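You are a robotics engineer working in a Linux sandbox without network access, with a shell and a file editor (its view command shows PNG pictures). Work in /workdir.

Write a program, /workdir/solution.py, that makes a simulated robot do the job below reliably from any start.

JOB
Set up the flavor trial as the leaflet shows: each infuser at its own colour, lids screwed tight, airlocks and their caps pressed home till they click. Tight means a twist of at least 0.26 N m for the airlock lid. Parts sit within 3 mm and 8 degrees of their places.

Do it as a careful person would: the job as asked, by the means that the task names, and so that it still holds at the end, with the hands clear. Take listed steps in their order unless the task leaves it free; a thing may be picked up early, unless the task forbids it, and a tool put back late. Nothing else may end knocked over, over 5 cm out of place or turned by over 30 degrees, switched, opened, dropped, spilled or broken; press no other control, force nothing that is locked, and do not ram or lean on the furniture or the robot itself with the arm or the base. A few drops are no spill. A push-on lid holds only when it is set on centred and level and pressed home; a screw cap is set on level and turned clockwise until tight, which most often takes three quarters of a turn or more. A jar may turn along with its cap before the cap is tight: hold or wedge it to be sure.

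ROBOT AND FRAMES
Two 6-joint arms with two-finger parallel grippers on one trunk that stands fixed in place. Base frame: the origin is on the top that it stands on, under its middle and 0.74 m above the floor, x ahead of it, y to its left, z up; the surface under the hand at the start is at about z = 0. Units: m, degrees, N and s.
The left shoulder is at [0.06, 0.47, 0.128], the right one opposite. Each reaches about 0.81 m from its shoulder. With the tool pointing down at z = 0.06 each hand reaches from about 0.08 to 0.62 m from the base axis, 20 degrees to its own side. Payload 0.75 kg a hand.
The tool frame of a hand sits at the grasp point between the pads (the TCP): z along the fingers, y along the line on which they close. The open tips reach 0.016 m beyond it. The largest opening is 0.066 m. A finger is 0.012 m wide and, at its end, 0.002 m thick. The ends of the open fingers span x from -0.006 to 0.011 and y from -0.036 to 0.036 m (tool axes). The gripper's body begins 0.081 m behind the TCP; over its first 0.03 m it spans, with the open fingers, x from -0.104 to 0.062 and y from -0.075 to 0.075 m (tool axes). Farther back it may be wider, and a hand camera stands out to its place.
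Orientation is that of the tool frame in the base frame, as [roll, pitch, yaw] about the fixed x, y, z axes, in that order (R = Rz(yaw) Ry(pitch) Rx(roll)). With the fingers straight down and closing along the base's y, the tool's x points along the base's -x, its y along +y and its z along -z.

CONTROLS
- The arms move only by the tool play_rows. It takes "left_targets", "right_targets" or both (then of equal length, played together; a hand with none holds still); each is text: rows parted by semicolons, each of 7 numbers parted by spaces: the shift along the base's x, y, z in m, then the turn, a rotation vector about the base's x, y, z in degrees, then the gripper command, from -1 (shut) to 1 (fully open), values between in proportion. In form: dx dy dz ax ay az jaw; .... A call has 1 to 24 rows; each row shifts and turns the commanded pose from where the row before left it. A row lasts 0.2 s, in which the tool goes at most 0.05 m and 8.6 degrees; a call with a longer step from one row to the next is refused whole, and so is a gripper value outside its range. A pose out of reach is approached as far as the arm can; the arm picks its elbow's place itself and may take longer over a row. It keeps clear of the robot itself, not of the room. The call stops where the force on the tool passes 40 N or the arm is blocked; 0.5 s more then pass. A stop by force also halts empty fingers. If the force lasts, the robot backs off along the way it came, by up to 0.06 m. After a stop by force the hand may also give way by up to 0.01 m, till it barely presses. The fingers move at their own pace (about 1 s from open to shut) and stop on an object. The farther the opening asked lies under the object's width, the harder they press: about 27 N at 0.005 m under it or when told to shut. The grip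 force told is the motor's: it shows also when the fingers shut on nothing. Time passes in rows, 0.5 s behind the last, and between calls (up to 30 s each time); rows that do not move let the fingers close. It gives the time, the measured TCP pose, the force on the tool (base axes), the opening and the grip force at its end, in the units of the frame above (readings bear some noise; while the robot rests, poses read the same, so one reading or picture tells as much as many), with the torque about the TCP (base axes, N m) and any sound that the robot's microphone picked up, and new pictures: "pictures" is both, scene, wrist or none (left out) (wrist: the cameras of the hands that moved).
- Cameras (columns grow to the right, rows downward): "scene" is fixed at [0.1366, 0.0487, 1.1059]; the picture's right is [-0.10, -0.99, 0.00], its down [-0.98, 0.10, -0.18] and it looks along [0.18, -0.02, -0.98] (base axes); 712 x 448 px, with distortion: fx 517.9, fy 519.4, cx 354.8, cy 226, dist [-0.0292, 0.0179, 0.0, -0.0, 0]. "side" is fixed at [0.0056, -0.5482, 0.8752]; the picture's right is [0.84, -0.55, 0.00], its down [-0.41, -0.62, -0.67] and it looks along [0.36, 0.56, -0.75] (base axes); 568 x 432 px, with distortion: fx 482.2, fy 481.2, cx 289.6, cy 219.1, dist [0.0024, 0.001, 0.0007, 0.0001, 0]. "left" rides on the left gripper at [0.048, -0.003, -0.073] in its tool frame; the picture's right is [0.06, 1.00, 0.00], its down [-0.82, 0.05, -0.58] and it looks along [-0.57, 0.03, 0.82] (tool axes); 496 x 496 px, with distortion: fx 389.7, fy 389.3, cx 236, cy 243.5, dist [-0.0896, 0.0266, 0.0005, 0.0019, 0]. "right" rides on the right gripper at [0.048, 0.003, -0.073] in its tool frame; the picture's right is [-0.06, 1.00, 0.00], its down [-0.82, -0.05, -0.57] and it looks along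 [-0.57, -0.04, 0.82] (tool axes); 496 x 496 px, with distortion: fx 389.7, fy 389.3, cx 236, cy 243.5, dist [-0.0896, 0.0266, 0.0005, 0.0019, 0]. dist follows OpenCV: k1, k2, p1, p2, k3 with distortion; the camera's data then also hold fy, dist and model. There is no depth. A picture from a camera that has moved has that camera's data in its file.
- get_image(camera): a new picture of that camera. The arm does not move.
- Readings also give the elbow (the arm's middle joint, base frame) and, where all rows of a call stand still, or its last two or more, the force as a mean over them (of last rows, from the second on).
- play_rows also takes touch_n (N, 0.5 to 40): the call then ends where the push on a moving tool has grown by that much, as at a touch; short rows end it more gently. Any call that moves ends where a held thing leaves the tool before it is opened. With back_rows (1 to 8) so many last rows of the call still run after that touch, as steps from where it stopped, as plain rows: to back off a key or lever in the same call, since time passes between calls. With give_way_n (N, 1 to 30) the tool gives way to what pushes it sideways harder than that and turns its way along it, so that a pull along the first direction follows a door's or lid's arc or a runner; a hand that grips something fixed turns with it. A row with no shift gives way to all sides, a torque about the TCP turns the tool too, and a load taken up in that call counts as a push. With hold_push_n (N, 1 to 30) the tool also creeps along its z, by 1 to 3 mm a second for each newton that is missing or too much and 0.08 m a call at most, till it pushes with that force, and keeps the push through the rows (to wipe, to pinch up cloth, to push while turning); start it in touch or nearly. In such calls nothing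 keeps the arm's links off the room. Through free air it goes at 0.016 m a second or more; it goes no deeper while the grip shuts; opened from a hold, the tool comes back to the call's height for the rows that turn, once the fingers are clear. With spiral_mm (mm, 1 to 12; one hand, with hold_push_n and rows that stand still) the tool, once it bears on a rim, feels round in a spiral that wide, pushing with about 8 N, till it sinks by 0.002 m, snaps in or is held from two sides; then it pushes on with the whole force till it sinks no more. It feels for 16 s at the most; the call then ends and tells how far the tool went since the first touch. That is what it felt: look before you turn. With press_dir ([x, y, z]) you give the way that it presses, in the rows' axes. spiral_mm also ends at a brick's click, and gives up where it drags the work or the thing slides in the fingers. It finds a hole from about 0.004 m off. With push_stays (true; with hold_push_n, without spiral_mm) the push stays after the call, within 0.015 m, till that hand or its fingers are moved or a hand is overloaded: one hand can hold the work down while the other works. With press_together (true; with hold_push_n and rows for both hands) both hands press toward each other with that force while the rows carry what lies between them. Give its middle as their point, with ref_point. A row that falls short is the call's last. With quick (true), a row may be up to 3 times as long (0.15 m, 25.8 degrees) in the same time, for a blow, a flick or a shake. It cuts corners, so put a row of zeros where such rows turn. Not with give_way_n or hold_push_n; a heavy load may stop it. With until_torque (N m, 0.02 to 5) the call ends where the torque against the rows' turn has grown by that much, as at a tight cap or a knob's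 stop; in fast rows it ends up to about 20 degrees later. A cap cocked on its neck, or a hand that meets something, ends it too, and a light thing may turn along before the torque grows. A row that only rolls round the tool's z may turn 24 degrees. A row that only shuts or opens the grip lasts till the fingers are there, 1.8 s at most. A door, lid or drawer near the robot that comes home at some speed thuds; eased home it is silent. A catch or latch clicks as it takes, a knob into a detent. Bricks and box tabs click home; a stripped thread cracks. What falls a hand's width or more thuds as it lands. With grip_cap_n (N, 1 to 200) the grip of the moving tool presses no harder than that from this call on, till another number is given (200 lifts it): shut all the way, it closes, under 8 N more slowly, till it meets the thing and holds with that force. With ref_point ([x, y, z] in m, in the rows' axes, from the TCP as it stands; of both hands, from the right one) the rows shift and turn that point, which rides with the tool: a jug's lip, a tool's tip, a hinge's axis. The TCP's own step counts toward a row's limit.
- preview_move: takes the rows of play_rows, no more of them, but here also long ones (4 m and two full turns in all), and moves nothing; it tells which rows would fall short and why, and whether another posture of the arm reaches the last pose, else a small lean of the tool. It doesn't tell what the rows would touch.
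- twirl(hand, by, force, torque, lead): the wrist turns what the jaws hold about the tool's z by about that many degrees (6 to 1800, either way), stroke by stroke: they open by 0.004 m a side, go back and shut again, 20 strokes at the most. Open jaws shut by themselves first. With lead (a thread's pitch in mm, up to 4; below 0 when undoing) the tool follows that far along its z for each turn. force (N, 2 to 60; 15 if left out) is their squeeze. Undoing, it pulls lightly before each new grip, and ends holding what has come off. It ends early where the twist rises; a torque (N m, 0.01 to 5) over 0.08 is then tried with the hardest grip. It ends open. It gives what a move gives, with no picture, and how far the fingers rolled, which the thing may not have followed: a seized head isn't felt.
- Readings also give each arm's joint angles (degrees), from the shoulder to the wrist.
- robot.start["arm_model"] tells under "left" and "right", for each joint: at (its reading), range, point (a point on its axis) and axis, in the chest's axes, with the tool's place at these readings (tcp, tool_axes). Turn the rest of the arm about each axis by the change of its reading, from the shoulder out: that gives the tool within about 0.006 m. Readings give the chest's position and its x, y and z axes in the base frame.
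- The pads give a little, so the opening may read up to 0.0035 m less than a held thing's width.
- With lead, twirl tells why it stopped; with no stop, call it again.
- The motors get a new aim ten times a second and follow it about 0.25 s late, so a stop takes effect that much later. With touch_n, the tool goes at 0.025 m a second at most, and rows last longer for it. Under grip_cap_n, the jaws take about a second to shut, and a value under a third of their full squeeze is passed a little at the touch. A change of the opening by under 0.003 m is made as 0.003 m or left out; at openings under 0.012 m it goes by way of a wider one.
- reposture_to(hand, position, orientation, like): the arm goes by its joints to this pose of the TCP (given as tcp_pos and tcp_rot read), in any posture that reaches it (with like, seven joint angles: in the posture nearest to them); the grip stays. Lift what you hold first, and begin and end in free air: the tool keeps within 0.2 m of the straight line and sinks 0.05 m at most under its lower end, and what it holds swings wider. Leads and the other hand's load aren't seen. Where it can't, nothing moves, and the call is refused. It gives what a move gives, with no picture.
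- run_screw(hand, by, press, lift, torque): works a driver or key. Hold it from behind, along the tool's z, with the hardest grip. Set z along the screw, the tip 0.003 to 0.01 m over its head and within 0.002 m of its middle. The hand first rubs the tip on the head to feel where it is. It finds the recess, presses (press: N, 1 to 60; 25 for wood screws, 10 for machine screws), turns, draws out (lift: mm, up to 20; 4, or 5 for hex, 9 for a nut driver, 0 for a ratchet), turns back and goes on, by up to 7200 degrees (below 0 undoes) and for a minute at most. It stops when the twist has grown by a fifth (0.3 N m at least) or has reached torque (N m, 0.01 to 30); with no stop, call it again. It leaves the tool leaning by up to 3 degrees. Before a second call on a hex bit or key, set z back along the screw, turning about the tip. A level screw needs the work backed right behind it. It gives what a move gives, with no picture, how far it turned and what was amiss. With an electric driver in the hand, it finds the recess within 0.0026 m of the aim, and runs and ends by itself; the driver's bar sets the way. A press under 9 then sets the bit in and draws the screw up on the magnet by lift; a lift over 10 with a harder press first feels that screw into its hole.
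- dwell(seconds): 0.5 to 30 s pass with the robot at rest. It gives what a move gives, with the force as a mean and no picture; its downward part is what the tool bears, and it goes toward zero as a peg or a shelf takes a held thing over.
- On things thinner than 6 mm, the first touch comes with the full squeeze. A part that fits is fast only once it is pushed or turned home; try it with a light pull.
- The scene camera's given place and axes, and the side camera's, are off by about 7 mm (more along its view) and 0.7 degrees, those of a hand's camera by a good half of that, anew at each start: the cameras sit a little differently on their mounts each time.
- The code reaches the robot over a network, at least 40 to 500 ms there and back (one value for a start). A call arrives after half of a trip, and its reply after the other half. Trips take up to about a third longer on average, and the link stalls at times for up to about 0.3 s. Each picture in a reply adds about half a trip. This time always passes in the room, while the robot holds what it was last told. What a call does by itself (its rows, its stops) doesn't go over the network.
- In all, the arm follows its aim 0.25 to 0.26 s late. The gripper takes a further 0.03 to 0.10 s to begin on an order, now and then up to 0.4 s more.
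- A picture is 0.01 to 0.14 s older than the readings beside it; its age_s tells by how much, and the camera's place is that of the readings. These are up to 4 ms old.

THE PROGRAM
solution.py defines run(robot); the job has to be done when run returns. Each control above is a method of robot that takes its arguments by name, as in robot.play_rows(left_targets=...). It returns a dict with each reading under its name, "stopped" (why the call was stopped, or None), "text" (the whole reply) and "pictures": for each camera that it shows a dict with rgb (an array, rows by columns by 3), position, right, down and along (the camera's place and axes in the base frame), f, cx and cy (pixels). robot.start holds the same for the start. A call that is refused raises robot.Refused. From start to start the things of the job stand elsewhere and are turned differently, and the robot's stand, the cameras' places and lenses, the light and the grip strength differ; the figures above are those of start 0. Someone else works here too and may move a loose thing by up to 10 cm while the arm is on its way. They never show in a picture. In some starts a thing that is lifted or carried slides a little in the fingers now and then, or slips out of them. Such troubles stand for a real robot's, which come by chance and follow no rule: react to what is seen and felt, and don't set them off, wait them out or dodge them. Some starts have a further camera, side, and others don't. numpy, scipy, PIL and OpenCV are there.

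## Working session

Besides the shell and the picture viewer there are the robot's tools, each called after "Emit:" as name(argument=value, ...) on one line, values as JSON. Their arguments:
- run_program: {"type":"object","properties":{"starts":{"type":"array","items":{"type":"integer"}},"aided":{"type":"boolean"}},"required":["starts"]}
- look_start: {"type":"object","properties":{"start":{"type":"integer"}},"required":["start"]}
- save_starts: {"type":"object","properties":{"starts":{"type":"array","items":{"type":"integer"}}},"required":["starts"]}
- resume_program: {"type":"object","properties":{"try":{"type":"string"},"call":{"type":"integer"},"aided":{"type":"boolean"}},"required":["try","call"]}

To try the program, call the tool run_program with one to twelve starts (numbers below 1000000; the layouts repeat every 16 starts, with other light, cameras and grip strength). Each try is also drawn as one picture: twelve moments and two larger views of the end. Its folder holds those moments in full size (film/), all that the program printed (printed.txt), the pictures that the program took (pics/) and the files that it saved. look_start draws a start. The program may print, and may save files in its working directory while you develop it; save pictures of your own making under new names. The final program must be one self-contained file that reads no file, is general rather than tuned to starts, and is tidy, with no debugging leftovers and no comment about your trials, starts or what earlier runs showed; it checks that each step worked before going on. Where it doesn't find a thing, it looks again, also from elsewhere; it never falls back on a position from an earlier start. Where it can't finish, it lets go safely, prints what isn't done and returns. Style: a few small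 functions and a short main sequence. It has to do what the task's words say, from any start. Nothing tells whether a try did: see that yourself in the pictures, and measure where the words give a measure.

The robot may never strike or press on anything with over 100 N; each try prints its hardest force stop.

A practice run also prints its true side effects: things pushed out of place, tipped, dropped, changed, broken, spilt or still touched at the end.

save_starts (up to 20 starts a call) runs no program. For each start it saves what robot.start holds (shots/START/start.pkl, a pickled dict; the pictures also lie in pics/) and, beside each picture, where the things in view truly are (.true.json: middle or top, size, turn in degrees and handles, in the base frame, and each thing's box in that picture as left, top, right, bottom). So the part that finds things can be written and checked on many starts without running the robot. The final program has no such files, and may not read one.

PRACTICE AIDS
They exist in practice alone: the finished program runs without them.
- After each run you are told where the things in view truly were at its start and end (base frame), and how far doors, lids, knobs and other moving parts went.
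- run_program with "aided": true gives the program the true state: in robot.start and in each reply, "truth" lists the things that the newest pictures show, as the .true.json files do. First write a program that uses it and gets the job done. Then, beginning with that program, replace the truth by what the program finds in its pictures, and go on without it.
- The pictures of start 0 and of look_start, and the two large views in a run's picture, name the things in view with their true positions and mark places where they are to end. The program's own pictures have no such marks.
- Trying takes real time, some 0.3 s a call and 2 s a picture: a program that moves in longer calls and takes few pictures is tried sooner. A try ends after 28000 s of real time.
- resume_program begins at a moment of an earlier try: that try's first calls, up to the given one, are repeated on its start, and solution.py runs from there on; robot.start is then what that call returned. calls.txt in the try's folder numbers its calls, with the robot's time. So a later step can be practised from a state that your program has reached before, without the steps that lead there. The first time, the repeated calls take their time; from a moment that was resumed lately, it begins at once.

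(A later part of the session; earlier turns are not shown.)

```bash
cd /workdir && cat src/00_head.py src/10_arm.py src/15_shapes.py
```

```text
"""Sets up the flavor trial in the leaflet's order: jars, infusers, lids, airlock bodies, bells, caps, thermometer.

Poses are 4 x 4 matrices, lengths metres, angles radians. A part's own frame has its origin in the middle of its foot
and z up its axis.
"""
import re
from contextlib import suppress
from copy import copy
from dataclasses import dataclass, replace
from itertools import permutations, product

import cv2
import numpy as np
from numpy.linalg import inv
from scipy.optimize import least_squares
from scipy.spatial import cKDTree
from scipy.spatial.transform import Rotation

MM, DEG = 0.001, np.pi / 180
UP = np.array([0.0, 0.0, 1.0])


class Mishap(Exception):
    """A step did not work out."""


class Slip(Mishap):
    """A part is no longer between the fingers."""


# ---------------------------------------------------------------- geometry

def norm(v):
    return np.linalg.norm(v, axis=-1)


def unit(v):
    return v / np.maximum(norm(v), 1e-12)[..., None]


def shift(x=0.0, y=0.0, z=0.0):
    return np.array([[1, 0, 0, x], [0, 1, 0, y], [0, 0, 1, z], [0, 0, 0, 1.0]])


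def pitch(a):
    c, s = np.cos(a), np.sin(a)
    return np.array([[c, 0, s, 0], [0, 1, 0, 0], [-s, 0, c, 0], [0, 0, 0, 1]])


def spin(a):
    c, s = np.cos(a), np.sin(a)
    return np.array([[c, -s, 0, 0], [s, c, 0, 0], [0, 0, 1, 0], [0, 0, 0, 1]])


def motion(twist, pivot=np.zeros(3)):
    """The pose (or poses) that a shift and a rotation vector about the pivot lead to."""
    pose = np.zeros(twist.shape[:-1] + (4, 4))
    pose[..., :3, :3] = turn = Rotation.from_rotvec(twist[..., 3:]).as_matrix()
    pose[..., :3, 3] = twist[..., :3] + pivot - turn @ pivot
    pose[..., 3, 3] = 1
    return pose


def twist_of(pose):
    return np.r_[pose[:3, 3], Rotation.from_matrix(pose[:3, :3]).as_rotvec()]


def apply(pose, points):
    return np.asarray(points) @ pose[..., :3, :3].swapaxes(-1, -2) + (pose[..., None, :3, 3] if pose.ndim > 2 else pose[:3, 3])


def bearing(v):
    return np.arctan2(v[..., 1], v[..., 0])


def apart(a, b):
    """The level distance between two poses."""
    return norm(a[:2, 3] - b[:2, 3])


def on_table(pose):
    return shift(*pose[:2, 3]) @ spin(bearing(pose[:3, 0]))


def askew(pose):
    return pose[2, 2] < np.cos(9 * DEG)


def angle_between(a, b):
    return np.arccos(np.clip((np.sum(a[:3, :3] * b[:3, :3]) - 1) / 2, -1, 1))


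def excess(value, easy, step):
    return (np.maximum(value - easy, 0) / step)**2


def spread(*values):
    """Six uncertainties given in mm and degrees."""
    return np.array(values) * np.repeat([MM, DEG], 3)


# ---------------------------------------------------------------- arms

ELBOW, FOREARM, HAND = np.array([0.0595, 0.0, 0.3]), 0.3, 0.2
LOWEST, HIGHEST = DEG * np.array([[-172, -100, 5, -172, -102, -172], [172, 68, 170, 172, 122, 172]])
FRICTION_BAND = DEG * np.array([0.3, 0.55, 0.5, 0.14, 0.1, 0.2])
STIFFNESS = np.array([200, 230, 240, 80, 80, 80])
WIDEST, PAD = 0.066, 0.003
CAMERA = shift(0.048, 0, -0.073) @ pitch(-35 * DEG)


def box(x0, x1, y, z0, z1):
    """Balls (x, y, z, radius) that fill a box."""
    return [(*p, 0.005) for p in product(*(np.linspace(a, b, int((b - a) / 0.024) + 2) for a, b in ((x0, x1), (-y, y), (z0, z1))))]


BULK = np.array(box(-0.027, 0.027, 0.075, -0.11, -0.06) + box(0.03, 0.062, 0.02, -0.1, -0.066) + box(-0.12, -0.03, 0.03, -0.13, -0.081)
                + [(0, 0, z, 0.045) for z in (-0.14, -0.18, -0.22)])
FINGER = np.array([(x, y, z, 0) for z in np.linspace(0.015, -0.057, 10) for y in (0, 0.0086 - 0.44 * z) for x in
                   np.linspace(np.interp(z, [-0.057, 0.015], [-0.03, -0.0025]), np.interp(z, [-0.055, -0.04, 0.015], [0.028, 0.017, 0.008]), 3)])


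def finger_outlines(opening):
    """The corners of what each finger hides from the hand's camera, in the tool frame."""
    corners = np.array([(-0.003, 0, 0.015), (0.009, 0, 0.015), (-0.014, 0, -0.05), (0.022, 0.014, -0.04), (0, 0.06, -0.04)]) + [0, opening / 2, 0]
    return np.array([corners, corners * [1, -1, 1]])


def leaning(heading, tilt=0.0):
    """The tool pointing down, leant by tilt toward the heading, which is also the way that its camera looks."""
    return spin(heading) @ pitch(np.pi - tilt)


class Arm:
    """One arm. Its joint readings are off by constant angles (offset), and so is the seat of its camera (mount)."""

    def __init__(self, robot, name):
        self.robot, self.name = robot, name
        self.sign = -1 if name == "left" else 1
        self.shoulder = np.add(robot.start["arm_model"][name]["point"][1], robot.start["chest position"])
        self.offset, self.slack, self.opening, self.bumps = np.zeros(6), np.zeros(6), WIDEST, []
        self.held, self.grasp, self.parked, self.clicked = None, None, False, False
        self.read(robot.start)
        self.aim, self.command = self.q, self.pose
        self.mount = inv(self.pose) @ View(robot.start["pictures"][name]).pose

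    def links(self, q):
        """The poses of elbow and tool."""
        s = self.sign
        elbow = shift(*self.shoulder) @ spin(s * q[0]) @ pitch(q[1]) @ shift(*ELBOW) @ pitch(q[2])
        return elbow, elbow @ shift(z=FOREARM) @ spin(s * q[3]) @ pitch(q[4]) @ spin(s * q[5]) @ shift(z=HAND)

    def forward(self, q):
        return self.links(q)[1]

    def span(self, pose):
        return norm(pose[:3, 3] - HAND * pose[:3, 2] - self.shoulder)

    def inverse(self, pose):
        s, upper, kink = self.sign, norm(ELBOW), np.arctan2(ELBOW[0], ELBOW[2])
        wrist, span = pose[:3, 3] - HAND * pose[:3, 2] - self.shoulder, np.clip(self.span(pose), 0.05, 0.6057)
        lift = np.arctan2(norm(wrist[:2]), wrist[2]) - kink - np.arccos((upper**2 + span**2 - FOREARM**2) / (2 * upper * span))
        bend = np.pi + kink - np.arccos((upper**2 + FOREARM**2 - span**2) / (2 * upper * FOREARM))
        m = (spin(bearing(wrist)) @ pitch(lift + bend)).T @ pose
        return np.array([s * bearing(wrist), lift, bend, s * bearing(m[:, 2]), np.arccos(np.clip(m[2, 2], -1, 1)),
                         s * np.arctan2(m[2, 1], -m[2, 0])])

    def joints(self, pose):
        """The joint angles for a pose, as far as their ranges allow."""
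        return self.inverse(pose).clip(LOWEST, HIGHEST)

    def strain(self, pose):
        """What it costs to work at a pose: nothing while the joints are far from their limits and the hand has met nothing there."""
        q, span = self.inverse(pose), self.span(pose)
        limits = np.maximum(LOWEST - q, q - HIGHEST)
        if span > 0.604 or limits.max() > 0 or q[4] < 12 * DEG:
            return np.inf
        bumps = sum(norm((bump - pose)[:3, 3]) < 0.03 and angle_between(bump, pose) < 25 * DEG for bump in self.bumps)
        return (8 * bumps + excess(limits, -12 * DEG, 5 * DEG).sum() + excess(span, 0.565, 0.018) + excess(span, 0.594, 0.002)
                + excess(-span, -0.26, 0.03) + excess(-q[4], -30 * DEG, 10 * DEG) + excess(abs(q[3]), 20 * DEG, 70 * DEG))

    def balls(self, pose, opening, load=None):
        """Middles and radii of balls that stand for forearm and hand, and for a load given by its outline in the tool frame."""
        finger = FINGER + [0, opening / 2, 0, 0]
        balls = np.vstack([BULK, finger, finger * [1, -1, 1, 1], np.zeros((0, 4)) if load is None else np.c_[load, 0 * load[:, 0]]])
        forearm = np.linspace(self.links(self.inverse(pose))[0][:3, 3], pose[:3, 3] - HAND * pose[:3, 2], 7)
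        return np.vstack([apply(pose, balls[:, :3]), forearm]), np.r_[balls[:, 3], [0.045] * 7]

    def raised(self, pose, level):
        """The pose lifted to a level, and drawn in toward the shoulder where it would be out of reach there."""
        pose = shift(z=max(level - pose[2, 3], 0)) @ pose
        wrist = pose[:3, 3] - HAND * pose[:3, 2] - self.shoulder
        return shift(*wrist[:2] * min(np.sqrt(0.597**2 - wrist[2]**2) / norm(wrist[:2]) - 1, 0)) @ pose

    def leaning_on(self, force):
        """How far the joints have to be led beyond their place to bear on something with a force."""
        return np.array([(self.forward(self.q + e) - self.pose)[:3, 3] @ force for e in 1e-5 * np.eye(6)]) / 1e-5 / STIFFNESS

    def read(self, reply):
        self.reply = reply
        turn = Rotation.from_euler("xyz", reply[self.name + "_tcp_rot"], degrees=True).as_rotvec()
        self.q = self.inverse(motion(np.r_[reply[self.name + "_tcp_pos"], turn])) + self.offset
        self.pose = self.forward(self.q)
        self.width = reply[self.name + "_grip_width"]

    def play(self, path, band=FRICTION_BAND, **stops):
        """Leads the joints through the path, allowing for their friction. Gives the reason if the robot stopped short."""
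        q, rows, lead = self.aim, [], self.inverse(self.command) - self.aim - self.slack
        for goal in path:
            self.slack += (np.sign(goal - q) * band - self.slack) * np.minimum(abs(goal - q) / (0.3 * DEG), 1)
            q, before, self.command = goal, self.command, self.forward((goal + self.slack + lead).clip(LOWEST - 2.5 * DEG, HIGHEST + 2.5 * DEG))
            step = np.r_[(self.command - before)[:3, 3], twist_of(self.command @ inv(before))[3:] / DEG]
            n = int(max(norm(step[:3]) / 0.049, norm(step[3:]) / 8.5)) + 1
            rows += [" ".join(f"{v:.6f}" for v in [*step / n, 2 * self.opening / WIDEST - 1])] * n
        self.aim, self.parked = q, False
        for k in range(0, len(rows), 24):
            self.read(self.robot.play_rows(**{self.name + "_targets": ";".join(rows[k:k + 24])}, **stops))
            self.clicked |= bool(re.search("^heard.*(snap|click)", self.reply["text"], re.M))
            if self.reply["stopped"]:
                self.halt()
                return self.reply["stopped"]
        if norm((self.pose - self.forward(q))[:3, 3]) > 0.08 or angle_between(self.pose, self.forward(q)) > 15 * DEG:
            self.halt()
            self.anchor()
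            return "fell short"

    def relax(self):
        """Stops pushing, and stays where it is."""
        self.play([self.q], band=0)

    def halt(self):
        self.aim, self.command, self.slack = self.q, self.forward(self.q - self.offset), np.zeros(6)

    def anchor(self):
        """Sends the arm to the pose that it was led to, so that the robot's commanded pose is known exactly."""
        turn = Rotation.from_matrix(self.command[:3, :3]).as_euler("xyz", degrees=True)
        with suppress(self.robot.Refused):
            self.read(self.robot.reposture_to(hand=self.name, position=self.command[:3, 3].tolist(), orientation=turn.tolist(),
                                              like=self.reply[self.name + "_joint angles"]))
        self.aim = self.q

    def go(self, path):
        stopped = self.play(path)
        if stopped and "left the tool" in stopped:
            raise Slip(f"a part slipped out of the {self.name} hand")
        if stopped:
            self.blocked()

    def blocked(self, why="the hand has met something"):
        """Gives a step up, and notes the pose as one to keep away from."""
        self.bumps.append(self.pose)
        raise Mishap(why)

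    def line(self, pose, step=0.03, start=None):
        """The joint path that takes the tool straight to a pose."""
        start = self.forward(self.aim) if start is None else start
        way = twist_of(inv(start) @ pose)
        n = int(max(norm(way[:3]) / step, norm(way[3:]) / 0.12)) + 1
        return [self.joints(start @ motion(way * k / n)) for k in range(1, n + 1)]

    def swing(self, q, start=None):
        """The joint path that turns all joints evenly."""
        start = self.aim if start is None else start
        n = int((abs(q - start) / [0.07, 0.07, 0.07, 0.12, 0.12, 0.13]).max()) + 1
        return [start + (q - start) * k / n for k in range(1, n + 1)]

    def settle(self, pose, within=0.7 * MM, tries=4):
        """Corrects what the soft joints leave, coming in from the side from which the tool will go on down."""
        goal = self.inverse(pose)
        back = goal - np.where(self.inverse(shift(z=-0.015) @ pose) - goal < -1e-3, -1, 1) * 0.35 * DEG
        for k in range(tries):
            self.aim = self.q if k < 2 else (self.q + goal) / 2
            self.go([back, back, (back + goal) / 2, goal])
            miss = norm((self.pose - pose)[:3, 3] * [1, 1, 0.4])
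            if miss < within:
                break
            if k and miss > 0.006:
                self.blocked()

    def grip(self, opening, force=20):
        self.opening = min(opening, WIDEST)
        self.play([self.aim], grip_cap_n=force)

    def view(self, picture=None):
        """A picture of the hand's camera, with the fingers marked as hiding what lies behind them."""
        picture = picture or self.robot.get_image(camera=self.name)["pictures"][self.name]
        view = View(picture, self.pose @ self.mount)
        for finger in finger_outlines(self.width):
            view.hide(finger, self.pose)
        return view


# ---------------------------------------------------------------- shapes and their edges

def ring(radius, z, x=0.0, y=0.0):
    a = np.linspace(0, 2 * np.pi, int(16 + 1000 * radius), endpoint=False)
    c, s = np.cos(a), np.sin(a)
    return np.c_[x + radius * c, y + radius * s, z + 0 * a, -s, c, 0 * a]


def stroke(a, b, step=0.004):
    a, b = np.array(a), np.array(b)
    n = int(norm(b - a) / step) + 1
    return np.c_[a + (b - a) * (np.arange(n)[:, None] + 0.5) / n, np.tile(unit(b - a), (n, 1))]


def rectangle(x0, x1, y0, y1, z, step=0.006):
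    corners = [(x0, y0, z), (x1, y0, z), (x1, y1, z), (x0, y1, z)]
    return np.vstack([stroke(corners[k - 1], corners[k], step) for k in range(4)])


def turned_edges(walls, rings, eye, glass=False):
    """Points and directions of the edges that a stack of cylinders (radius, from, to) shows to an eye."""
    edges = [ring(*r) for r in rings]
    for radius, z0, z1 in walls:
        graze = np.arccos(min(radius / norm(eye[:2]), 1))
        for a in bearing(eye) + np.array([-graze, graze]) if graze else ():
            x, y = radius * np.cos(a), radius * np.sin(a)
            foreshortening = norm(unit(eye - (x, y, (z0 + z1) / 2))[:2]) + 0.01
            edges.append(stroke((x, y, z0), (x, y, z1), min(radius / 3, 0.004) / foreshortening))
    edges = np.vstack(edges)
    rays = edges[:, None, :3] + unit(eye - edges[:, None, :3]) * np.geomspace(0.001, 0.08, 16)[:, None]
    hidden = np.zeros(len(edges), bool)
    for radius, z0, z1 in () if glass else walls:
        hidden |= ((norm(rays[..., :2]) < radius - 0.0003) & (rays[..., 2] > z0) & (rays[..., 2] < z1)).any(1)
    return edges[~hidden]


def finger_edges(eye=None):
    """The outline that the open fingers show to the hand's camera, in the tool frame."""
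    corners = np.array([[-0.0109, 0.033, -0.0355], [-0.0023, 0.033, 0.0145], [0.008, 0.033, 0.0145], [0.0144, 0.0389, -0.0105]])
    return np.vstack([stroke(a * side, b * side, 0.0015) for side in ([1, 1, 1], [1, -1, 1]) for a, b in zip(corners, corners[1:])])
```

```bash
cd /workdir && cat src/17_parts.py src/20_sight.py src/30_survey.py
```

```text
# ---------------------------------------------------------------- the things of the job

@dataclass(frozen=True)
class Block:
    """The holder or the rack."""
    name: str
    half: tuple
    height: float
    holes: tuple           # radius, height, x, y
    tags: tuple = ()       # x from, x to, y from, y to
    radius: float = 0.0
    least: float = 0.3

    def edges(self, eye=None):
        x, y = self.half
        return np.vstack([rectangle(-x, x, -y, y, self.height, 0.01), *(ring(*hole) for hole in self.holes),
                          *(rectangle(*tag, self.height) for tag in self.tags)])

    def outline(self):
        x, y = self.half
        return np.array(list(product((-x, x), (-y, y), (0, self.height))))


@dataclass(frozen=True)
class Kind:
    """A kind of round part."""
    name: str
    walls: tuple           # cylinders: radius, from, to
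    rings: tuple           # round edges: radius, height
    hold: float            # the height at which the pads take it,
    depth: float           # and how far beyond the TCP that lies
    entry: float           # the height of its foot over the table when it meets its place,
    inside: float          # when it is surely in,
    release: float         # when it is let go,
    seat: float            # and when it is home
    tilts: tuple           # the ways in which it may come to rest: degrees from upright
    least: float = 0.4     # the poorest match of edges that counts as seeing it
    glass: bool = False
    stem: float = 0.0      # the length of a thin end under it
    half: tuple = (0.0, 0.0)

    @property
    def radius(self):
        return max(wall[0] for wall in self.walls)

    @property
    def height(self):
        return max(edge[1] for edge in self.rings)

    def edges(self, eye):
        return turned_edges(self.walls, self.rings, eye, self.glass)

    def turned_over(self, pose):
        return pose @ shift(z=self.stem + self.height) @ pitch(np.pi)

    def outline(self):
        rings = [*self.rings, *((r, z) for r, *ends in self.walls for z in ends)]
        return np.vstack([ring(*r)[::3, :3] for r in rings])


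SLOTS = [(-0.1184, 0.0042), (-0.0231, 0.0042), (0.0722, 0.0042), (0.1393, 0.0042)]
WELL = 3
HOLDER = Block("holder", (0.165, 0.042), 0.034, tuple((0.027 if k < WELL else 0.0073, 0.0324, *xy) for k, xy in enumerate(SLOTS)),
               tuple((x - 0.0301, x + 0.0301, -0.0416, -0.0278) for x, _ in SLOTS[:WELL]))
RACK = Block("rack", (0.1145, 0.0185), 0.022, ())

JAR = Kind("jar", ((0.0263, 0.008, 0.075),), ((0.0212, 0.0955), (0.0241, 0.0955), (0.0243, 0.005)),
           hold=0.068, depth=0.005, entry=0.034, inside=0.02, release=0.008, seat=0.008, tilts=(0, 90), least=0.3, glass=True)
INFUSER = Kind("infuser", ((0.0195, 0, 0.044), (0.0239, 0.044, 0.047)), ((0.0195, 0), (0.0239, 0.044), (0.0239, 0.047), (0.0172, 0.047)),
               hold=0.0455, depth=0.001, entry=0.1035, inside=0.086, release=0.078, seat=0.0595, tilts=(0, 86, 180))
LID = Kind("lid", ((0.0282, 0, 0.0172), (0.0098, 0.0172, 0.022)),
           ((0.0282, 0), (0.0249, 0), (0.0282, 0.0172), (0.0098, 0.0172), (0.0098, 0.022), (0.0066, 0.022)),
           hold=0.0095, depth=0.0085, entry=0.1065, inside=0.1043, release=0.098, seat=0.092, tilts=(0, 90, 180))
BODY = Kind("airlock body", ((0.0175, 0.025, 0.078), (0.0036, 0.001, 0.015)), ((0.0175, 0.025), (0.0175, 0.078)),
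            hold=0.056, depth=0.007, entry=0.114, inside=0.106, release=0.1, seat=0.097, tilts=(90, 55, 120, 180), least=0.37, stem=0.025)
BELL = Kind("airlock bell", ((0.0103, 0, 0.0375),), ((0.0103, 0), (0.0068, 0), (0.0103, 0.0375)),
            hold=0.028, depth=0.0105, entry=0.175, inside=0.167, release=0.16, seat=0.135, tilts=(0, 90, 180))
CAP = Kind("airlock cap", ((0.021, 0, 0.0113),), ((0.0213, 0), (0.019, 0), (0.0207, 0.0113)),
           hold=0.0065, depth=0.0105, entry=0.175, inside=0.173, release=0.168, seat=0.167, tilts=(0, 90, 180))
THERMOMETER = Kind("thermometer", ((0.0052, 0, 0.024), (0.007, 0.024, 0.118), (0.0065, 0.118, 0.126)), ((0.0065, 0.118), (0.0065, 0.126)),
                   hold=0.1, depth=0.011, entry=0.034, inside=0.02, release=0.008, seat=0.008, tilts=(90,), least=0.25)
# From close by a body is clear as glass, so other edges tell where it is: on the table its collar, in the fingers its tube,
# in a stack the lid under it.
CUP = replace(BODY, walls=((0.018, 0.025, 0.078),), rings=((0.018, 0.078), (0.0166, 0.078)), least=0.14, glass=True)
CLOSE_UP = {BODY: replace(BODY, walls=(*CUP.walls, (0.0048, 0.002, 0.015), (0.0074, 0.019, 0.023)),
                          rings=(*CUP.rings, (0.0178, 0.025), (0.0075, 0.0163)), least=0.28)}
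IN_HAND = {BODY: replace(CUP, walls=(*CUP.walls, (0.0166, 0.027, 0.078), (0.005, 0.03, 0.072), (0.0038, 0.001, 0.013)),
                         rings=(*CUP.rings, (0.0172, 0.025), (0.005, 0.072), (0.0034, 0.072)), least=0.25)}
IN_STACK = {BODY: replace(CUP, rings=(*CUP.rings, (0.0282, 0.013), (0.0098, 0.018)), least=0.22)}
ORDER = (JAR, INFUSER, LID, BODY, BELL, CAP, THERMOMETER)
GOES_ON = {INFUSER: JAR, LID: INFUSER, BODY: LID, BELL: BODY, CAP: BODY}
FLAVOURS = ("yellow", "purple", "green")


@dataclass(eq=False)
class Thing:
    kind: Kind
    look: str
    pose: np.ndarray = None
    slot: int = None
    done: bool = False
    likeness: float = 0.0    # how much it looked like itself from afar
    stops: int = 0           # how often it has been put down on the way

    def middle(self):
        return self.pose @ shift(z=self.kind.height / 2)


def resting(kind, pose, tilt):
    """A part with its middle over a pose on the table, and its top tipped toward x by tilt degrees."""
    pose = pose @ pitch(tilt * DEG) @ shift(z=-kind.height / 2)
    return shift(z=-apply(pose, kind.outline())[:, 2].min()) @ pose


# ---------------------------------------------------------------- pictures

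class View:
    """A picture together with the pose of its camera."""

    def __init__(self, picture, pose=None):
        self.rgb, self.picture = picture["rgb"], picture
        axes = Rotation.from_matrix(np.array([picture[k] for k in ("right", "down", "along")]).T).as_rotvec()
        self.pose = motion(np.r_[picture["position"], axes]) if pose is None else pose
        self.open = np.pad(np.ones(np.subtract(self.rgb.shape[:2], 8), np.uint8), 4)
        self.tone = cv2.GaussianBlur(np.log(self.rgb.astype(np.float32) + 40), (0, 0), 1.0)
        gx, gy = (cv2.Sobel(self.tone, -1, k, 1 - k) / 8 for k in (1, 0))
        xx, xy, yy = (gx * gx).sum(2), (gx * gy).sum(2), (gy * gy).sum(2)
        self.faint = max(2.5 * np.sqrt(np.median(xx + yy)), 0.01)
        level = self.faint**2 + 0.5 * (xx + yy + cv2.dilate(xx + yy, np.ones((3, 3))))
        self.grain, self.blurred = np.dstack([(xx - yy) / level, 2 * xy / level]).astype(np.float32), {}

    def project(self, points, pose=np.eye(4)):
        p, (k1, k2, p1, p2, k3) = self.picture, self.picture["dist"]
        c = apply((inv(self.pose) @ pose).astype(np.float32), np.asarray(points, np.float32))
        x, y = (c[..., k] / np.maximum(c[..., 2], 1e-3) for k in (0, 1))
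        r = np.minimum(x * x + y * y, 1.5)
        gain = 1 + r * (k1 + r * (k2 + r * k3))
        return np.stack([p["f"] * (x * gain + 2 * p1 * x * y + p2 * (r + 2 * x * x)) + p["cx"],
                         p["fy"] * (y * gain + 2 * p2 * x * y + p1 * (r + 2 * y * y)) + p["cy"]], -1)

    def without(self, things, margin=9):
        """The same picture, with these things marked as hiding what lies behind them."""
        view = copy(self)
        view.open = self.open.copy()
        for thing in things:
            view.hide(thing.kind.outline(), thing.pose, margin)
        return view

    def hide(self, points, pose, margin=9):
        if apply(inv(self.pose) @ pose, points)[:, 2].min() < 0.01:
            return
        hull = cv2.convexHull(self.project(points, pose).clip(-3000, 3000).astype(np.int32))
        cv2.fillConvexPoly(self.open, hull, 0)
        cv2.polylines(self.open, [hull], True, 0, margin)

    def lay(self, edges, pose):
        """Where edges fall in the picture, their normals there, and which of them are in open sight."""
        uv = self.project(edges[:, :3], pose)
        along = unit(self.project(edges[:, :3] + MM * edges[:, 3:], pose) - uv)
        return uv, along[:, ::-1] * [1, -1], sample(self.open, uv[None])[0] > 0

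    def nearest_edge(self, uv, normal, reach):
        """How far along each normal the next edge in the picture lies, and how clear it is (0 to 1)."""
        steps = np.arange(-reach - 1, reach + 1.1, 0.5)
        profile = sample(self.tone, uv[:, None] + normal[:, None] * steps[:, None])
        slope, steps = norm(profile[:, 2:] - profile[:, :-2]), steps[2:-2]
        before, here, after = slope[:, :-2], slope[:, 1:-1], slope[:, 2:]
        clear = here**2 / (here**2 + self.faint**2) * (here >= np.maximum(before, after))
        at = np.arange(len(uv)), (clear * np.exp(-(steps / reach)**2)).argmax(1)
        fine = 0.25 * (after - before)[at] / np.maximum((2 * here - before - after)[at], 1e-6)
        return steps[at[1]] + fine.clip(-0.5, 0.5), clear[at]

    def agreement(self, uv, normal, blur):
        """How well the picture's edges run along those at uv."""
        if blur not in self.blurred:
            self.blurred[blur] = cv2.GaussianBlur(self.grain, (0, 0), blur) * np.float32(max(1, blur / 1.2))
        double = np.c_[normal[:, 0]**2 - normal[:, 1]**2, 2 * normal[:, 0] * normal[:, 1]].astype(np.float32)
        return np.einsum("knc,nc->kn", sample(self.blurred[blur], uv), double) * sample(self.open, uv)


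def sample(image, uv):
    return cv2.remap(image, uv.astype(np.float32), None, cv2.INTER_LINEAR)


@dataclass
class Fit:
    pose: np.ndarray
    match: float
    seen: float
    points: int
    information: np.ndarray
    pivot: np.ndarray

    def evidence(self, chance):
        """How much speaks for the fit beyond a match by chance: a fair measure between shapes with many edges and with few."""
        return (self.match - chance) * self.points


def fit(view, edges_for, pose, sigma, pivot=np.zeros(3), draws=4000):
    """Moves a shape, within about sigma of its pose, till its edges lie on those of the picture."""
    def placed(x):
        return pose @ motion(x * sigma, pivot)

    def laid(x):
        edges = edges_for((inv(placed(x)) @ view.pose)[:3, 3])
        return edges[:, :3], *view.lay(edges, placed(x))

    rng, x = np.random.default_rng(0), np.zeros(6)
    points, uv, normal, seen = laid(x)
    pixels = np.median(norm(view.project(points, placed(np.eye(6))) - uv), 1) + 1e-6
    cloud = np.vstack([x, rng.uniform(-2.5, 2.5, (draws, 6))])
    for blur in np.geomspace(np.clip(np.sort(pixels)[-2] / 8, 1.5, 5), 1.0, 5) if draws else ():
        score = view.agreement(view.project(points, placed(cloud)), normal, blur).mean(1) - 0.004 * (cloud**2).sum(1)
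        best = cloud[np.argsort(-score)[:30]]
        cloud = np.vstack([best, np.repeat(best, 30, 0) + rng.normal(size=(900, 6)) * np.minimum(blur / pixels, 0.6)])
        x = best[0]
        points, uv, normal, seen = laid(x)
    for reach in (5, 4, 3, 2, 2):
        off, clear = view.nearest_edge(uv, normal, reach)
        slopes = ((view.project(points, placed(x + 0.05 * np.eye(6))) - uv) * normal).sum(2).T / 0.05
        step = np.zeros(6)
        for _ in range(4):
            weight = 0.5 * seen * clear / (1 + (3 * (off - slopes @ step) / reach)**2)
            information = slopes.T @ (slopes * weight[:, None])
            step = np.linalg.solve(information + np.eye(6), slopes.T @ (weight * off) - x)
        x = x + step
        points, uv, normal, seen = laid(x)
    match = view.agreement(uv[None], normal, 0.6).sum() / max(seen.sum(), 12)
    return Fit(placed(x), match, seen.mean(), seen.sum(), information / np.outer(sigma, sigma), shift(*-pivot))


# ---------------------------------------------------------------- finding things on the table

CELL = 0.002
TABLE = np.stack(np.meshgrid(np.arange(-0.04, 0.72, CELL), np.arange(-0.56, 0.56, CELL), [0.0], indexing="ij"), -1)[:, :, 0]
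ROBOT_FEET = norm(abs(TABLE[..., :2]) - (0.06, 0.47)) < 0.12
HUES = {"red": (0.3, -0.18, -0.04), "red in glare": (0.08, -0.17, 0.01), "purple": (0.05, -0.6, -0.2), "yellow": (0, 0.35, -0.04),
        "green": (-0.5, 0.12, -0.15), "blue": (-0.35, -0.35, 0), "white": (-0.17, -0.24, 0.05), "brown": (0, -0.1, -0.1)}


def colour_of(rgb):
    """Red over green, green over blue and brightness, as logarithms: differences of these ignore exposure and cast."""
    r, g, b = np.moveaxis(np.log(np.float32(rgb) + 8), -1, 0)
    return np.stack([r - g, g - b, 0.35 * (r + g + b) / 3], -1)


def from_above(view, z):
    """The picture laid flat on the level z: its difference from the bare table, and where it shows that level."""
    uv = view.project(TABLE, shift(z=z))
    colour, seen = colour_of(sample(view.rgb, uv)), sample(view.open, uv) > 0
    middle = seen & (norm(TABLE - [0.3, 0, 0]) < 0.4)
    wood = np.median(colour[middle], 0) if middle.any() else 0
    for tolerance in (0.14, 0.07, 0.05):
        bare = np.float32(seen & (norm((colour - wood) * [1, 1, 0.6]) < tolerance))[..., None] + np.full(3, 1e-4, np.float32)
        wood = cv2.blur(bare * np.where(bare > 0.5, colour, wood), (61, 61)) / cv2.blur(bare, (61, 61))
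    return (colour - wood) * seen[..., None], seen


def clutter_in(tint, unseen=0):
    """Where things larger than any part stand, or may stand: the leaflet, the robot's own feet, other people's gear."""
    foreign = cv2.morphologyEx(np.uint8(norm(tint) > 0.14), cv2.MORPH_CLOSE, np.ones((3, 3)))
    cv2.drawContours(foreign, cv2.findContours(foreign, cv2.RETR_EXTERNAL, cv2.CHAIN_APPROX_SIMPLE)[0], -1, 1, -1)
    return cv2.morphologyEx(foreign | unseen, cv2.MORPH_OPEN, np.ones((33, 33)))


def signs_of(look, tint):
    """How much (0 to 1) each spot has the named look."""
    if look == "thin line":
        dark, bright = (cv2.morphologyEx(tint[..., 2], way, np.ones((5, 5))) for way in (cv2.MORPH_BLACKHAT, cv2.MORPH_TOPHAT))
        return (np.maximum(dark, bright) / 0.06 - 0.3).clip(0, 1)
    if look == "glass":
        return (norm(tint) / 0.05 - 0.5).clip(0, 1)
    if look == "edges":
        return (norm(cv2.morphologyEx(tint, cv2.MORPH_GRADIENT, np.ones((2, 2)))) / 0.06 - 0.4).clip(0, 1)
    hues = np.array([hue for name, hue in HUES.items() if name.startswith(look)])
    return (((unit(tint) @ unit(hues).T - 0.75) / 0.15).clip(0, 1) * ((norm(tint)[..., None] / norm(hues) - 0.3) / 0.25).clip(0, 1)).max(-1)


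def band(inner, outer):
    return lambda x, y: (np.hypot(x, y) >= inner) & (np.hypot(x, y) < outer)


def oblong(half_length, half_width):
    return lambda x, y: (abs(x) < half_length) & (abs(y) < half_width)


# For each kind: the level at which it shows best, its shape there, and the turns in degrees that it may have.
FOOTPRINTS = {
    HOLDER: (0.034, lambda x, y: cKDTree(HOLDER.edges()[:, :2]).query(np.stack([x, y], -1))[0] < 0.0035, range(0, 360, 4)),
    RACK: (0.02, oblong(*RACK.half), range(0, 180, 3)),
    LID: (0.015, band(0.011, 0.028), [0]),
    CAP: (0.009, band(0, 0.021), [0]),
    INFUSER: (0.04, band(0.012, 0.024), [0]),
    BODY: (0.018, lambda x, y: (abs(x) < 0.039) & (abs(y) < np.where(x > -0.016, 0.018, 0.005)), range(0, 360, 10)),
    BELL: (0.022, band(0, 0.0115), [0]),
    JAR: (0.095, band(0.021, 0.0255), [0])}


def spot(view, thing, fallen=False, before=None, doubt=0):
    """Where on the table a picture looks most like the thing, and how much.

    What an earlier picture (before) showed too is left out. Each place counts less by the doubt about it.
    """
    kind = thing.kind
    level, inside, turns = (kind.radius, oblong(kind.height / 2, kind.radius), range(0, 180, 6)) if fallen else FOOTPRINTS[kind]
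    tint, seen = from_above(view, level)
    blind = cv2.dilate(clutter_in(tint), np.ones((5, 5))) | ~seen | ROBOT_FEET
    if before:
        tint -= from_above(before, level)[0] * seen[..., None]
    signs = np.float32(signs_of("glass" if fallen and kind.glass else thing.look, tint) * (1 - blind))
    n = int(np.hypot(max(kind.half[0], kind.height / 2), 0.04) / CELL) + 6
    grid = CELL * np.stack(np.meshgrid(np.arange(-n, n + 1), np.arange(-n, n + 1), [0], indexing="ij"), -1)[:, :, 0]
    best = -np.inf, None
    for turn in DEG * np.array(turns):
        shape = inside(*np.moveaxis(apply(spin(-turn), grid), -1, 0)[:2]).astype(np.float32)
        rim = cv2.dilate(shape, np.ones((9, 9))) - cv2.dilate(shape, np.ones((3, 3)))
        score = (cv2.filter2D(signs, -1, shape / shape.sum(), borderType=cv2.BORDER_CONSTANT)
                 - cv2.filter2D(np.maximum(signs, blind / np.float32(2)), -1, rim / rim.sum()) - doubt)
        if score.max() > best[0]:
            best = score.max(), shift(*TABLE.reshape(-1, 3)[score.argmax()]) @ spin(turn)
    return best[0], resting(kind, best[1], 90) if fallen or kind is BODY else best[1]


def read_tags(view, holder):
    """The colours of the tags, pocket by pocket."""
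    def colour(x, y):
        line = stroke((x - 0.02, y, HOLDER.height), (x + 0.02, y, HOLDER.height))[:, :3]
        return np.median(colour_of(sample(view.rgb, view.project(line, holder)[None])[0]), 0)[:2]

    wood = np.median([colour(x, 0.0365) for x, _ in SLOTS[:WELL]], 0)
    tints = [unit(colour(x, -0.0347) - wood) for x, _ in SLOTS[:WELL]]
    return max(permutations(FLAVOURS), key=lambda hues: sum(t @ unit(np.array(HUES[h][:2])) for t, h in zip(tints, hues)))
```

```bash
cd /workdir && cat src/33_bench.py src/35_calib.py
```

```text
# ---------------------------------------------------------------- the bench

class Bench:
    """What is known of the table: the things of the job, and all else that the arms must keep clear of."""

    def __init__(self, robot):
        self.robot, self.arms = robot, [Arm(robot, "left"), Arm(robot, "right")]
        self.holder, self.rack, self.thermometer = Thing(HOLDER, "edges"), Thing(RACK, "brown"), Thing(THERMOMETER, "white")
        looks = {LID: ["white"] * 3, INFUSER: FLAVOURS, CAP: ["red"] * 3, BODY: ["white"] * 3, BELL: ["blue"] * 3, JAR: ["thin line"] * 3}
        self.parts = [Thing(kind, look) for kind in looks for look in looks[kind]] + [self.thermometer]
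        self.camera_error, self.clutter, self.bare, self.tags, self.tried = np.eye(4), None, None, None, []

    def things(self):
        held = [arm.held for arm in self.arms]
        return [thing for thing in [self.holder, self.rack, *self.parts] if thing.pose is not None and thing not in held]

    def stack(self, slot):
        return [part for part in self.parts if part.slot == slot and slot is not None]

    def place(self, kind, slot):
        return shift(*apply(self.holder.pose, [*SLOTS[slot], kind.seat]))

    def foresee(self, kind):
        """The bench as it will be when the parts of a kind are due."""
        later, earlier = copy(self), ORDER[:ORDER.index(kind)]
        later.parts = [part for part in self.parts if part.kind not in earlier]
        later.parts += [Thing(each, "", self.place(each, slot), slot) for each in earlier for slot in range(WELL)]
        return later

    def overview(self):
        """The picture of the fixed camera, with the arms out of the way."""
        for arm in self.arms:
            self.park(arm)
        view = View(self.robot.get_image(camera="scene")["pictures"]["scene"])
        view.pose = self.camera_error @ view.pose
        return view

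    def survey(self):
        """Finds the holder, the rack and the loose parts with the fixed camera."""
        view = self.overview()
        seen = from_above(view, 0)[1]
        for block in (self.holder, self.rack):
            if block.pose is None:
                block.pose = fit(view, block.kind.edges, spot(view, block)[1], spread(4, 4, 0.1, 0.01, 0.01, 2)).pose
            self.tags = self.tags or read_tags(view, block.pose)
            view = view.without([block], 3)
        for part in self.parts:
            if part.kind in FOOTPRINTS:
                part.likeness, part.pose = spot(view, part)
                view = view.without([part], 2)
        self.bare = view.without(self.things())
        clutter = clutter_in(from_above(view, 0)[0], ~seen)
        inward, outward = (cv2.distanceTransform(np.uint8(area), cv2.DIST_L2, 5) for area in (clutter & seen, 1 - clutter))
        self.clutter = CELL * (inward - outward)

    def lookouts(self):
        """Pictures to search in, each with an earlier one to compare it with, if there is one."""
        view = self.overview()
        yield from ((view, self.bare), (view, None))
        for x, y in product((0.25, 0.45), (0, 0.27, -0.27)):
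            yield self.glance(np.array([x, y, 0])), None

    def search(self, part):
        """Finds a part that has gone missing, whichever way up it is."""
        for view, before in self.lookouts():
            view, tried = view.without(self.things(), 3), [old.middle()[:2, 3] for old in self.tried if old.kind is part.kind]
            doubt = (self.clutter >= 0) + sum(0.5 * (norm(TABLE[..., :2] - at) < 0.025) for at in tried)
            spots = [spot(view, part, fallen, before, doubt) for fallen in {part.kind not in FOOTPRINTS, True}]
            for likeness, pose in sorted(spots, key=lambda found: -found[0]):
                if likeness > 0.25:
                    self.tried.append(replace(part, pose=pose))
                    if self.inspect(part, pose):
                        return
        self.tried.clear()
        raise Mishap(f"the {part.kind.name} is not found")

    def check_holder(self):
        """Finds the holder anew if it has been moved."""
        holder, seated, view = self.holder, [part for part in self.parts if part.slot is not None], self.overview()
        fits = [refit(view.without(seated), HOLDER, holder.pose, reach) for reach in (3, 12)] + [refit(view, HOLDER, spot(view, holder)[1], 4)]
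        found = max(fits, key=lambda f: f.match)
        if found.match > HOLDER.least and (apart(found.pose, holder.pose) > 0.003 or angle_between(found.pose, holder.pose) > DEG):
            moved = on_table(found.pose) @ inv(holder.pose)
            for thing in (holder, *seated):
                thing.pose = moved @ thing.pose

    def solids(self, ignore=()):
        """The obstacles as upright boxes with round corners: from the base frame to theirs, then half sizes and corner radius."""
        solids = [(thing.middle(), *thing.kind.half, thing.kind.height / 2, thing.kind.radius) for thing in self.things() if thing not in ignore]
        solids += [(shift(-0.01), 0, 0, 1.0, 0.035), (shift(), 0.04, 0.04, 0.03, 0.005)]
        if self.thermometer.pose is None and not any(arm.held is self.thermometer for arm in self.arms):
            solids.append((self.rack.pose, *RACK.half, 0.135, 0))
        return inv([s[0] for s in solids]), np.array([s[1:] for s in solids])

    def room(self, balls, solids, floor=0.0):
        """The least distance from any of the balls to an obstacle or to the level of the floor."""
        (points, radii), (frames, sizes) = balls, solids
        beyond = abs(apply(frames, points)) - sizes[:, None, :3]
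        side = box_distance(beyond[..., 0], beyond[..., 1]) - sizes[:, None, 3]
        inward = cv2.remap(self.clutter, np.float32((points[None, :, 1::-1] - TABLE[0, 0, 1::-1]) / CELL), None, cv2.INTER_LINEAR,
                           borderMode=cv2.BORDER_REPLICATE)[0]
        z = points[:, 2]
        clutter = np.max([-inward, (z - 0.05 - 2 * inward) / np.sqrt(5), z - 0.3], 0)
        return (np.min([box_distance(side, beyond[..., 2]).min(0), clutter, z - floor], 0) - radii).min()

    def park(self, arm):
        if not arm.parked:
            outward = -arm.sign * np.pi / 4
            up = arm.raised(arm.pose, 0.3)
            rest = shift(*arm.shoulder[:2]) @ spin(outward) @ shift(0.26, 0, 0.33) @ leaning(0)
            arm.play(arm.line(up) + arm.swing(arm.joints(rest), arm.joints(up)))
            arm.anchor()
            arm.parked = True

    def travel(self, arm, goal):
        """Brings the tool to a pose: up, across at the lowest level that keeps clear, and down."""
        self.park(self.arms[arm is self.arms[0]])
        load = None if arm.held is None else apply(inv(arm.grasp), arm.held.kind.outline())
        solids, above, ways = self.solids(), shift(z=0.015) @ goal, []
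        for level in np.arange(0.04, 0.35, 0.025):
            up, over = arm.raised(arm.pose, level), arm.raised(above, level)
            across = arm.swing(arm.joints(over), arm.joints(up))
            room = min(self.room(arm.balls(arm.forward(q), arm.opening, load), solids) for q in [arm.joints(up), *across])
            ways.append((room - 0.02 * level, arm.line(up) + across + arm.line(arm.raised(above, 0), start=over)))
            if room > 0.025:
                break
        arm.go(max(ways, key=lambda way: way[0])[1])
        arm.aim = arm.q
        arm.go(arm.line(goal))

    def glance(self, point, distance=0.33, along=UP):
        """A wide view of a point on the table, from the hand and the side that have it easiest, and best along a given line."""
        solids, options = self.solids(), []
        for arm, turn, farther in product(self.arms, DEG * np.array([0, -45, 45, -90, 90, 180]), (0, 0.07)):
            heading, far = bearing(point - arm.shoulder) + turn, distance + farther
            wanted = shift(*point[:2], 0.82 * far) @ spin(heading) @ shift(0.048 - 0.57 * far) @ leaning(0)
            pose = arm.raised(wanted, 0)
            cost = work_cost(self, arm, [pose], WIDEST, solids) + abs(turn) + 3 * abs(pose[:3, 1] @ along)
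            options.append((cost + 50 * (apart(pose, wanted) + farther), arm, pose))
        _, arm, pose = min(options, key=lambda option: option[0])
        arm.opening = WIDEST
        self.travel(arm, pose)
        return arm.view()

    def find_thermometer(self):
        """It stands in one end of the rack, unless it has fallen."""
        view = self.glance(self.rack.pose[:3, 3])
        self.refine(view, [self.rack])
        found = max((fit(view, THERMOMETER.edges, shift(*apply(self.rack.pose, [x, 0, 0.003])), spread(3, 3, 1.5, 1, 1, 0.1))
                     for x in (-0.0895, 0.0895)), key=lambda f: f.match)
        self.thermometer.pose = found.pose if found.match > THERMOMETER.least else None

    def refine(self, view, things):
        """Betters the poses of things that happen to be in plain sight."""
        for thing in things:
            if view.lay(thing.kind.edges((inv(thing.pose) @ view.pose)[:3, 3]), thing.pose)[2].mean() > 0.4:
                found = refit(view, thing.kind, thing.pose, 4, draws=1500)
                if found.match > thing.kind.least + 0.15 and found.seen > 0.4:
                    thing.pose = found.pose

    def inspect(self, part, pose):
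        """Finds out from above which way a part lies. Tells whether it is there at all."""
        kind, part.pose = part.kind, pose
        at = shift(*part.middle()[:2, 3]) @ spin(bearing(pose[:3, 2]))
        view = self.glance(at[:3, 3], 0.12 + 1.2 * max(kind.height, 2 * kind.radius), pose[:3, 2] * (kind.height < 2 * kind.radius))
        clear = view.without([other for other in self.parts if other is not part and other.pose is not None], 1)
        guesses = [resting(kind, at @ spin(turn * DEG), tilt) for tilt in kind.tilts for turn in range(0, 360, 30 if tilt % 180 else 360)]
        best = max((refit(clear, kind, guess, 10) for guess in guesses), key=lambda f: f.evidence(kind.least))
        return self.accept(view, part, refit(view, kind, best.pose, 2), max(kind.least, 0.36))

    def examine(self, view, part, reach, either_way=False):
        """Measures a loose part from close by. Tells whether it is there."""
        shape = CLOSE_UP.get(part.kind, part.kind)
        found = refit(view, shape, part.pose, reach)
        if found.match < shape.least and (tipped := fit_tipped(view, shape, part.pose)).match > shape.least + 0.1:
            found = tipped
        if either_way:
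            other = refit(view, shape, shape.turned_over(found.pose), reach)
            found = other if other.evidence(0.7 * shape.least) > 1.1 * abs(found.evidence(0.7 * shape.least)) else found
        return self.accept(view, part, found, shape.least)

    def accept(self, view, part, found, least):
        """Takes a fit as the part's pose if it is good enough, and measures the neighbours too."""
        if found.match < least or found.seen < 0.4:
            part.slot = part.pose = None
            return False
        part.pose = found.pose
        loose = [thing for thing in self.things() if thing not in (part, self.holder) and thing.slot is None]
        self.refine(view.without([part]), [thing for thing in loose if apart(thing.middle(), part.middle()) < 0.09 + thing.kind.half[0]])
        return True


def box_distance(a, b):
    return np.hypot(np.maximum(a, 0), np.maximum(b, 0)) + np.minimum(np.maximum(a, b), 0)


def refit(view, kind, pose, reach, draws=4000):
    """Fits a thing that rests on something, within about reach mm of a pose."""
    if kind in (HOLDER, RACK):
        sigma = spread(reach, reach, 1.5, 0.1, 0.1, reach / 4)
    else:
        sigma = spread(reach, reach, 2, 0.3, 0.3, 0.01) if abs(pose[2, 2]) > 0.9 else spread(2, reach, reach, reach, 3, 0.01)
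    return fit(view, kind.edges, pose, sigma, UP * kind.height / 2, draws)


def fit_tipped(view, kind, pose):
    """Fits a part that may be propped up on one side."""
    return fit(view, kind.edges, shift(z=0.004) @ pose, spread(4, 4, 4, 10, 10, 0.01), UP * kind.height / 2)


# ---------------------------------------------------------------- calibration

# From the holder: ahead, toward the arm's own side, up; then heading and tilt in degrees.
CALIBRATION_VIEWS = [(-0.08, 0.3, 0.22, 50, 0), (-0.03, 0.17, 0.2, 85, 0), (-0.12, 0.1, 0.2, 0, 0), (-0.08, 0.05, 0.17, 50, 15),
                     (-0.02, 0.08, 0.2, 120, -5), (-0.13, 0, 0.17, 10, 10), (-0.2, 0.25, 0.2, 70, 0)]
OFFSET_SPREAD, MOUNT_SPREAD = DEG * np.array([1.2, 0.7, 0.6, 3.0, 1.3, 2.2]), spread(4.5, 4.5, 4.5, 0.35, 0.35, 0.35)


@dataclass
class Sighting:
    """Where the camera of an arm was seen to be: against the holder at joint readings q, or (q None) against the fingers."""
    arm: Arm
    q: np.ndarray
    camera: np.ndarray
    weight: np.ndarray


def sighting(arm, q, view, found, doubt):
    camera = inv(found.pose) @ view.pose
    steps = np.array([twist_of(found.pivot @ camera @ motion(e) @ inv(found.pivot @ camera)) for e in 1e-5 * np.eye(6)]).T / 1e-5
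    covariance = inv(steps.T @ found.information @ steps + np.eye(6)) + np.diag(doubt**2)
    return Sighting(arm, q, camera, np.linalg.cholesky(inv(covariance)).T)


def solve_calibration(arms, mounts, holder, sightings):
    """Sets the offsets and mounts of the arms that explain the sightings best, and gives the holder's pose."""
    def unpack(x):
        for arm, mount, (offset, seat) in zip(arms, mounts, x[3:].reshape(2, 2, 6)):
            arm.offset, arm.mount = offset * OFFSET_SPREAD, mount @ motion(seat * MOUNT_SPREAD)
        return holder @ shift(0.015 * x[0], 0.015 * x[1]) @ spin(2 * DEG * x[2])

    def misfit(x):
        to_holder, rows = inv(unpack(x)), [x]
        for s in sightings:
            camera = s.arm.mount if s.q is None else to_holder @ s.arm.forward(s.q + s.arm.offset) @ s.arm.mount
            error = s.weight @ twist_of(inv(s.camera) @ camera)
            rows.append(error / (1 + error @ error / 25)**0.3)
        return np.concatenate(rows)

    return unpack(least_squares(misfit, np.zeros(27), max_nfev=20).x)


def calibrate(bench):
    """Shows each hand's camera its own fingers and the holder from many sides, to learn where the hand truly is."""
    arms, mounts, guess, sightings = bench.arms, [arm.mount for arm in bench.arms], bench.holder.pose, []

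    def learn(arm, q, view, found, doubt):
        if found.match > 0.35 and found.seen > 0.3:
            sightings.append(sighting(arm, q, view, found, doubt))
            bench.holder.pose = solve_calibration(arms, mounts, guess, sightings)
            for each in arms:
                each.read(each.reply)
                each.aim = each.q

    for arm in arms:
        for k, (x, y, z, heading, tilt) in enumerate(CALIBRATION_VIEWS):
            bench.travel(arm, shift(guess[0, 3] + x, guess[1, 3] - arm.sign * y, z) @ leaning(arm.sign * heading * DEG, tilt * DEG))
            view = arm.view()
            if k == 0:
                bare = View(view.picture, arm.mount)
                learn(arm, None, bare, fit(bare, finger_edges, np.eye(4), MOUNT_SPREAD, arm.mount[:3, 3]), spread(0.3, 0.3, 0.5, 0.2, 0.2, 0.2))
                view = arm.view(view.picture)
            sigma = spread(7, 7, 5, 2.5, 2.5, 2.5) if sum(s.arm is arm for s in sightings) < 3 else spread(5, 5, 4, 1.2, 1.2, 1.2)
            found = fit(view, HOLDER.edges, bench.holder.pose, sigma, (inv(bench.holder.pose) @ arm.pose @ shift(z=-0.15))[:3, 3])
            learn(arm, arm.q - arm.offset, view, found, spread(0.7, 0.7, 0.7, 0.12, 0.12, 0.12))
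        if sum(s.arm is arm for s in sightings) < 4:
            raise Mishap(f"the {arm.name} hand's camera does not find the holder")
    bench.camera_error = shift(*(bench.holder.pose - guess)[:2, 3])
```

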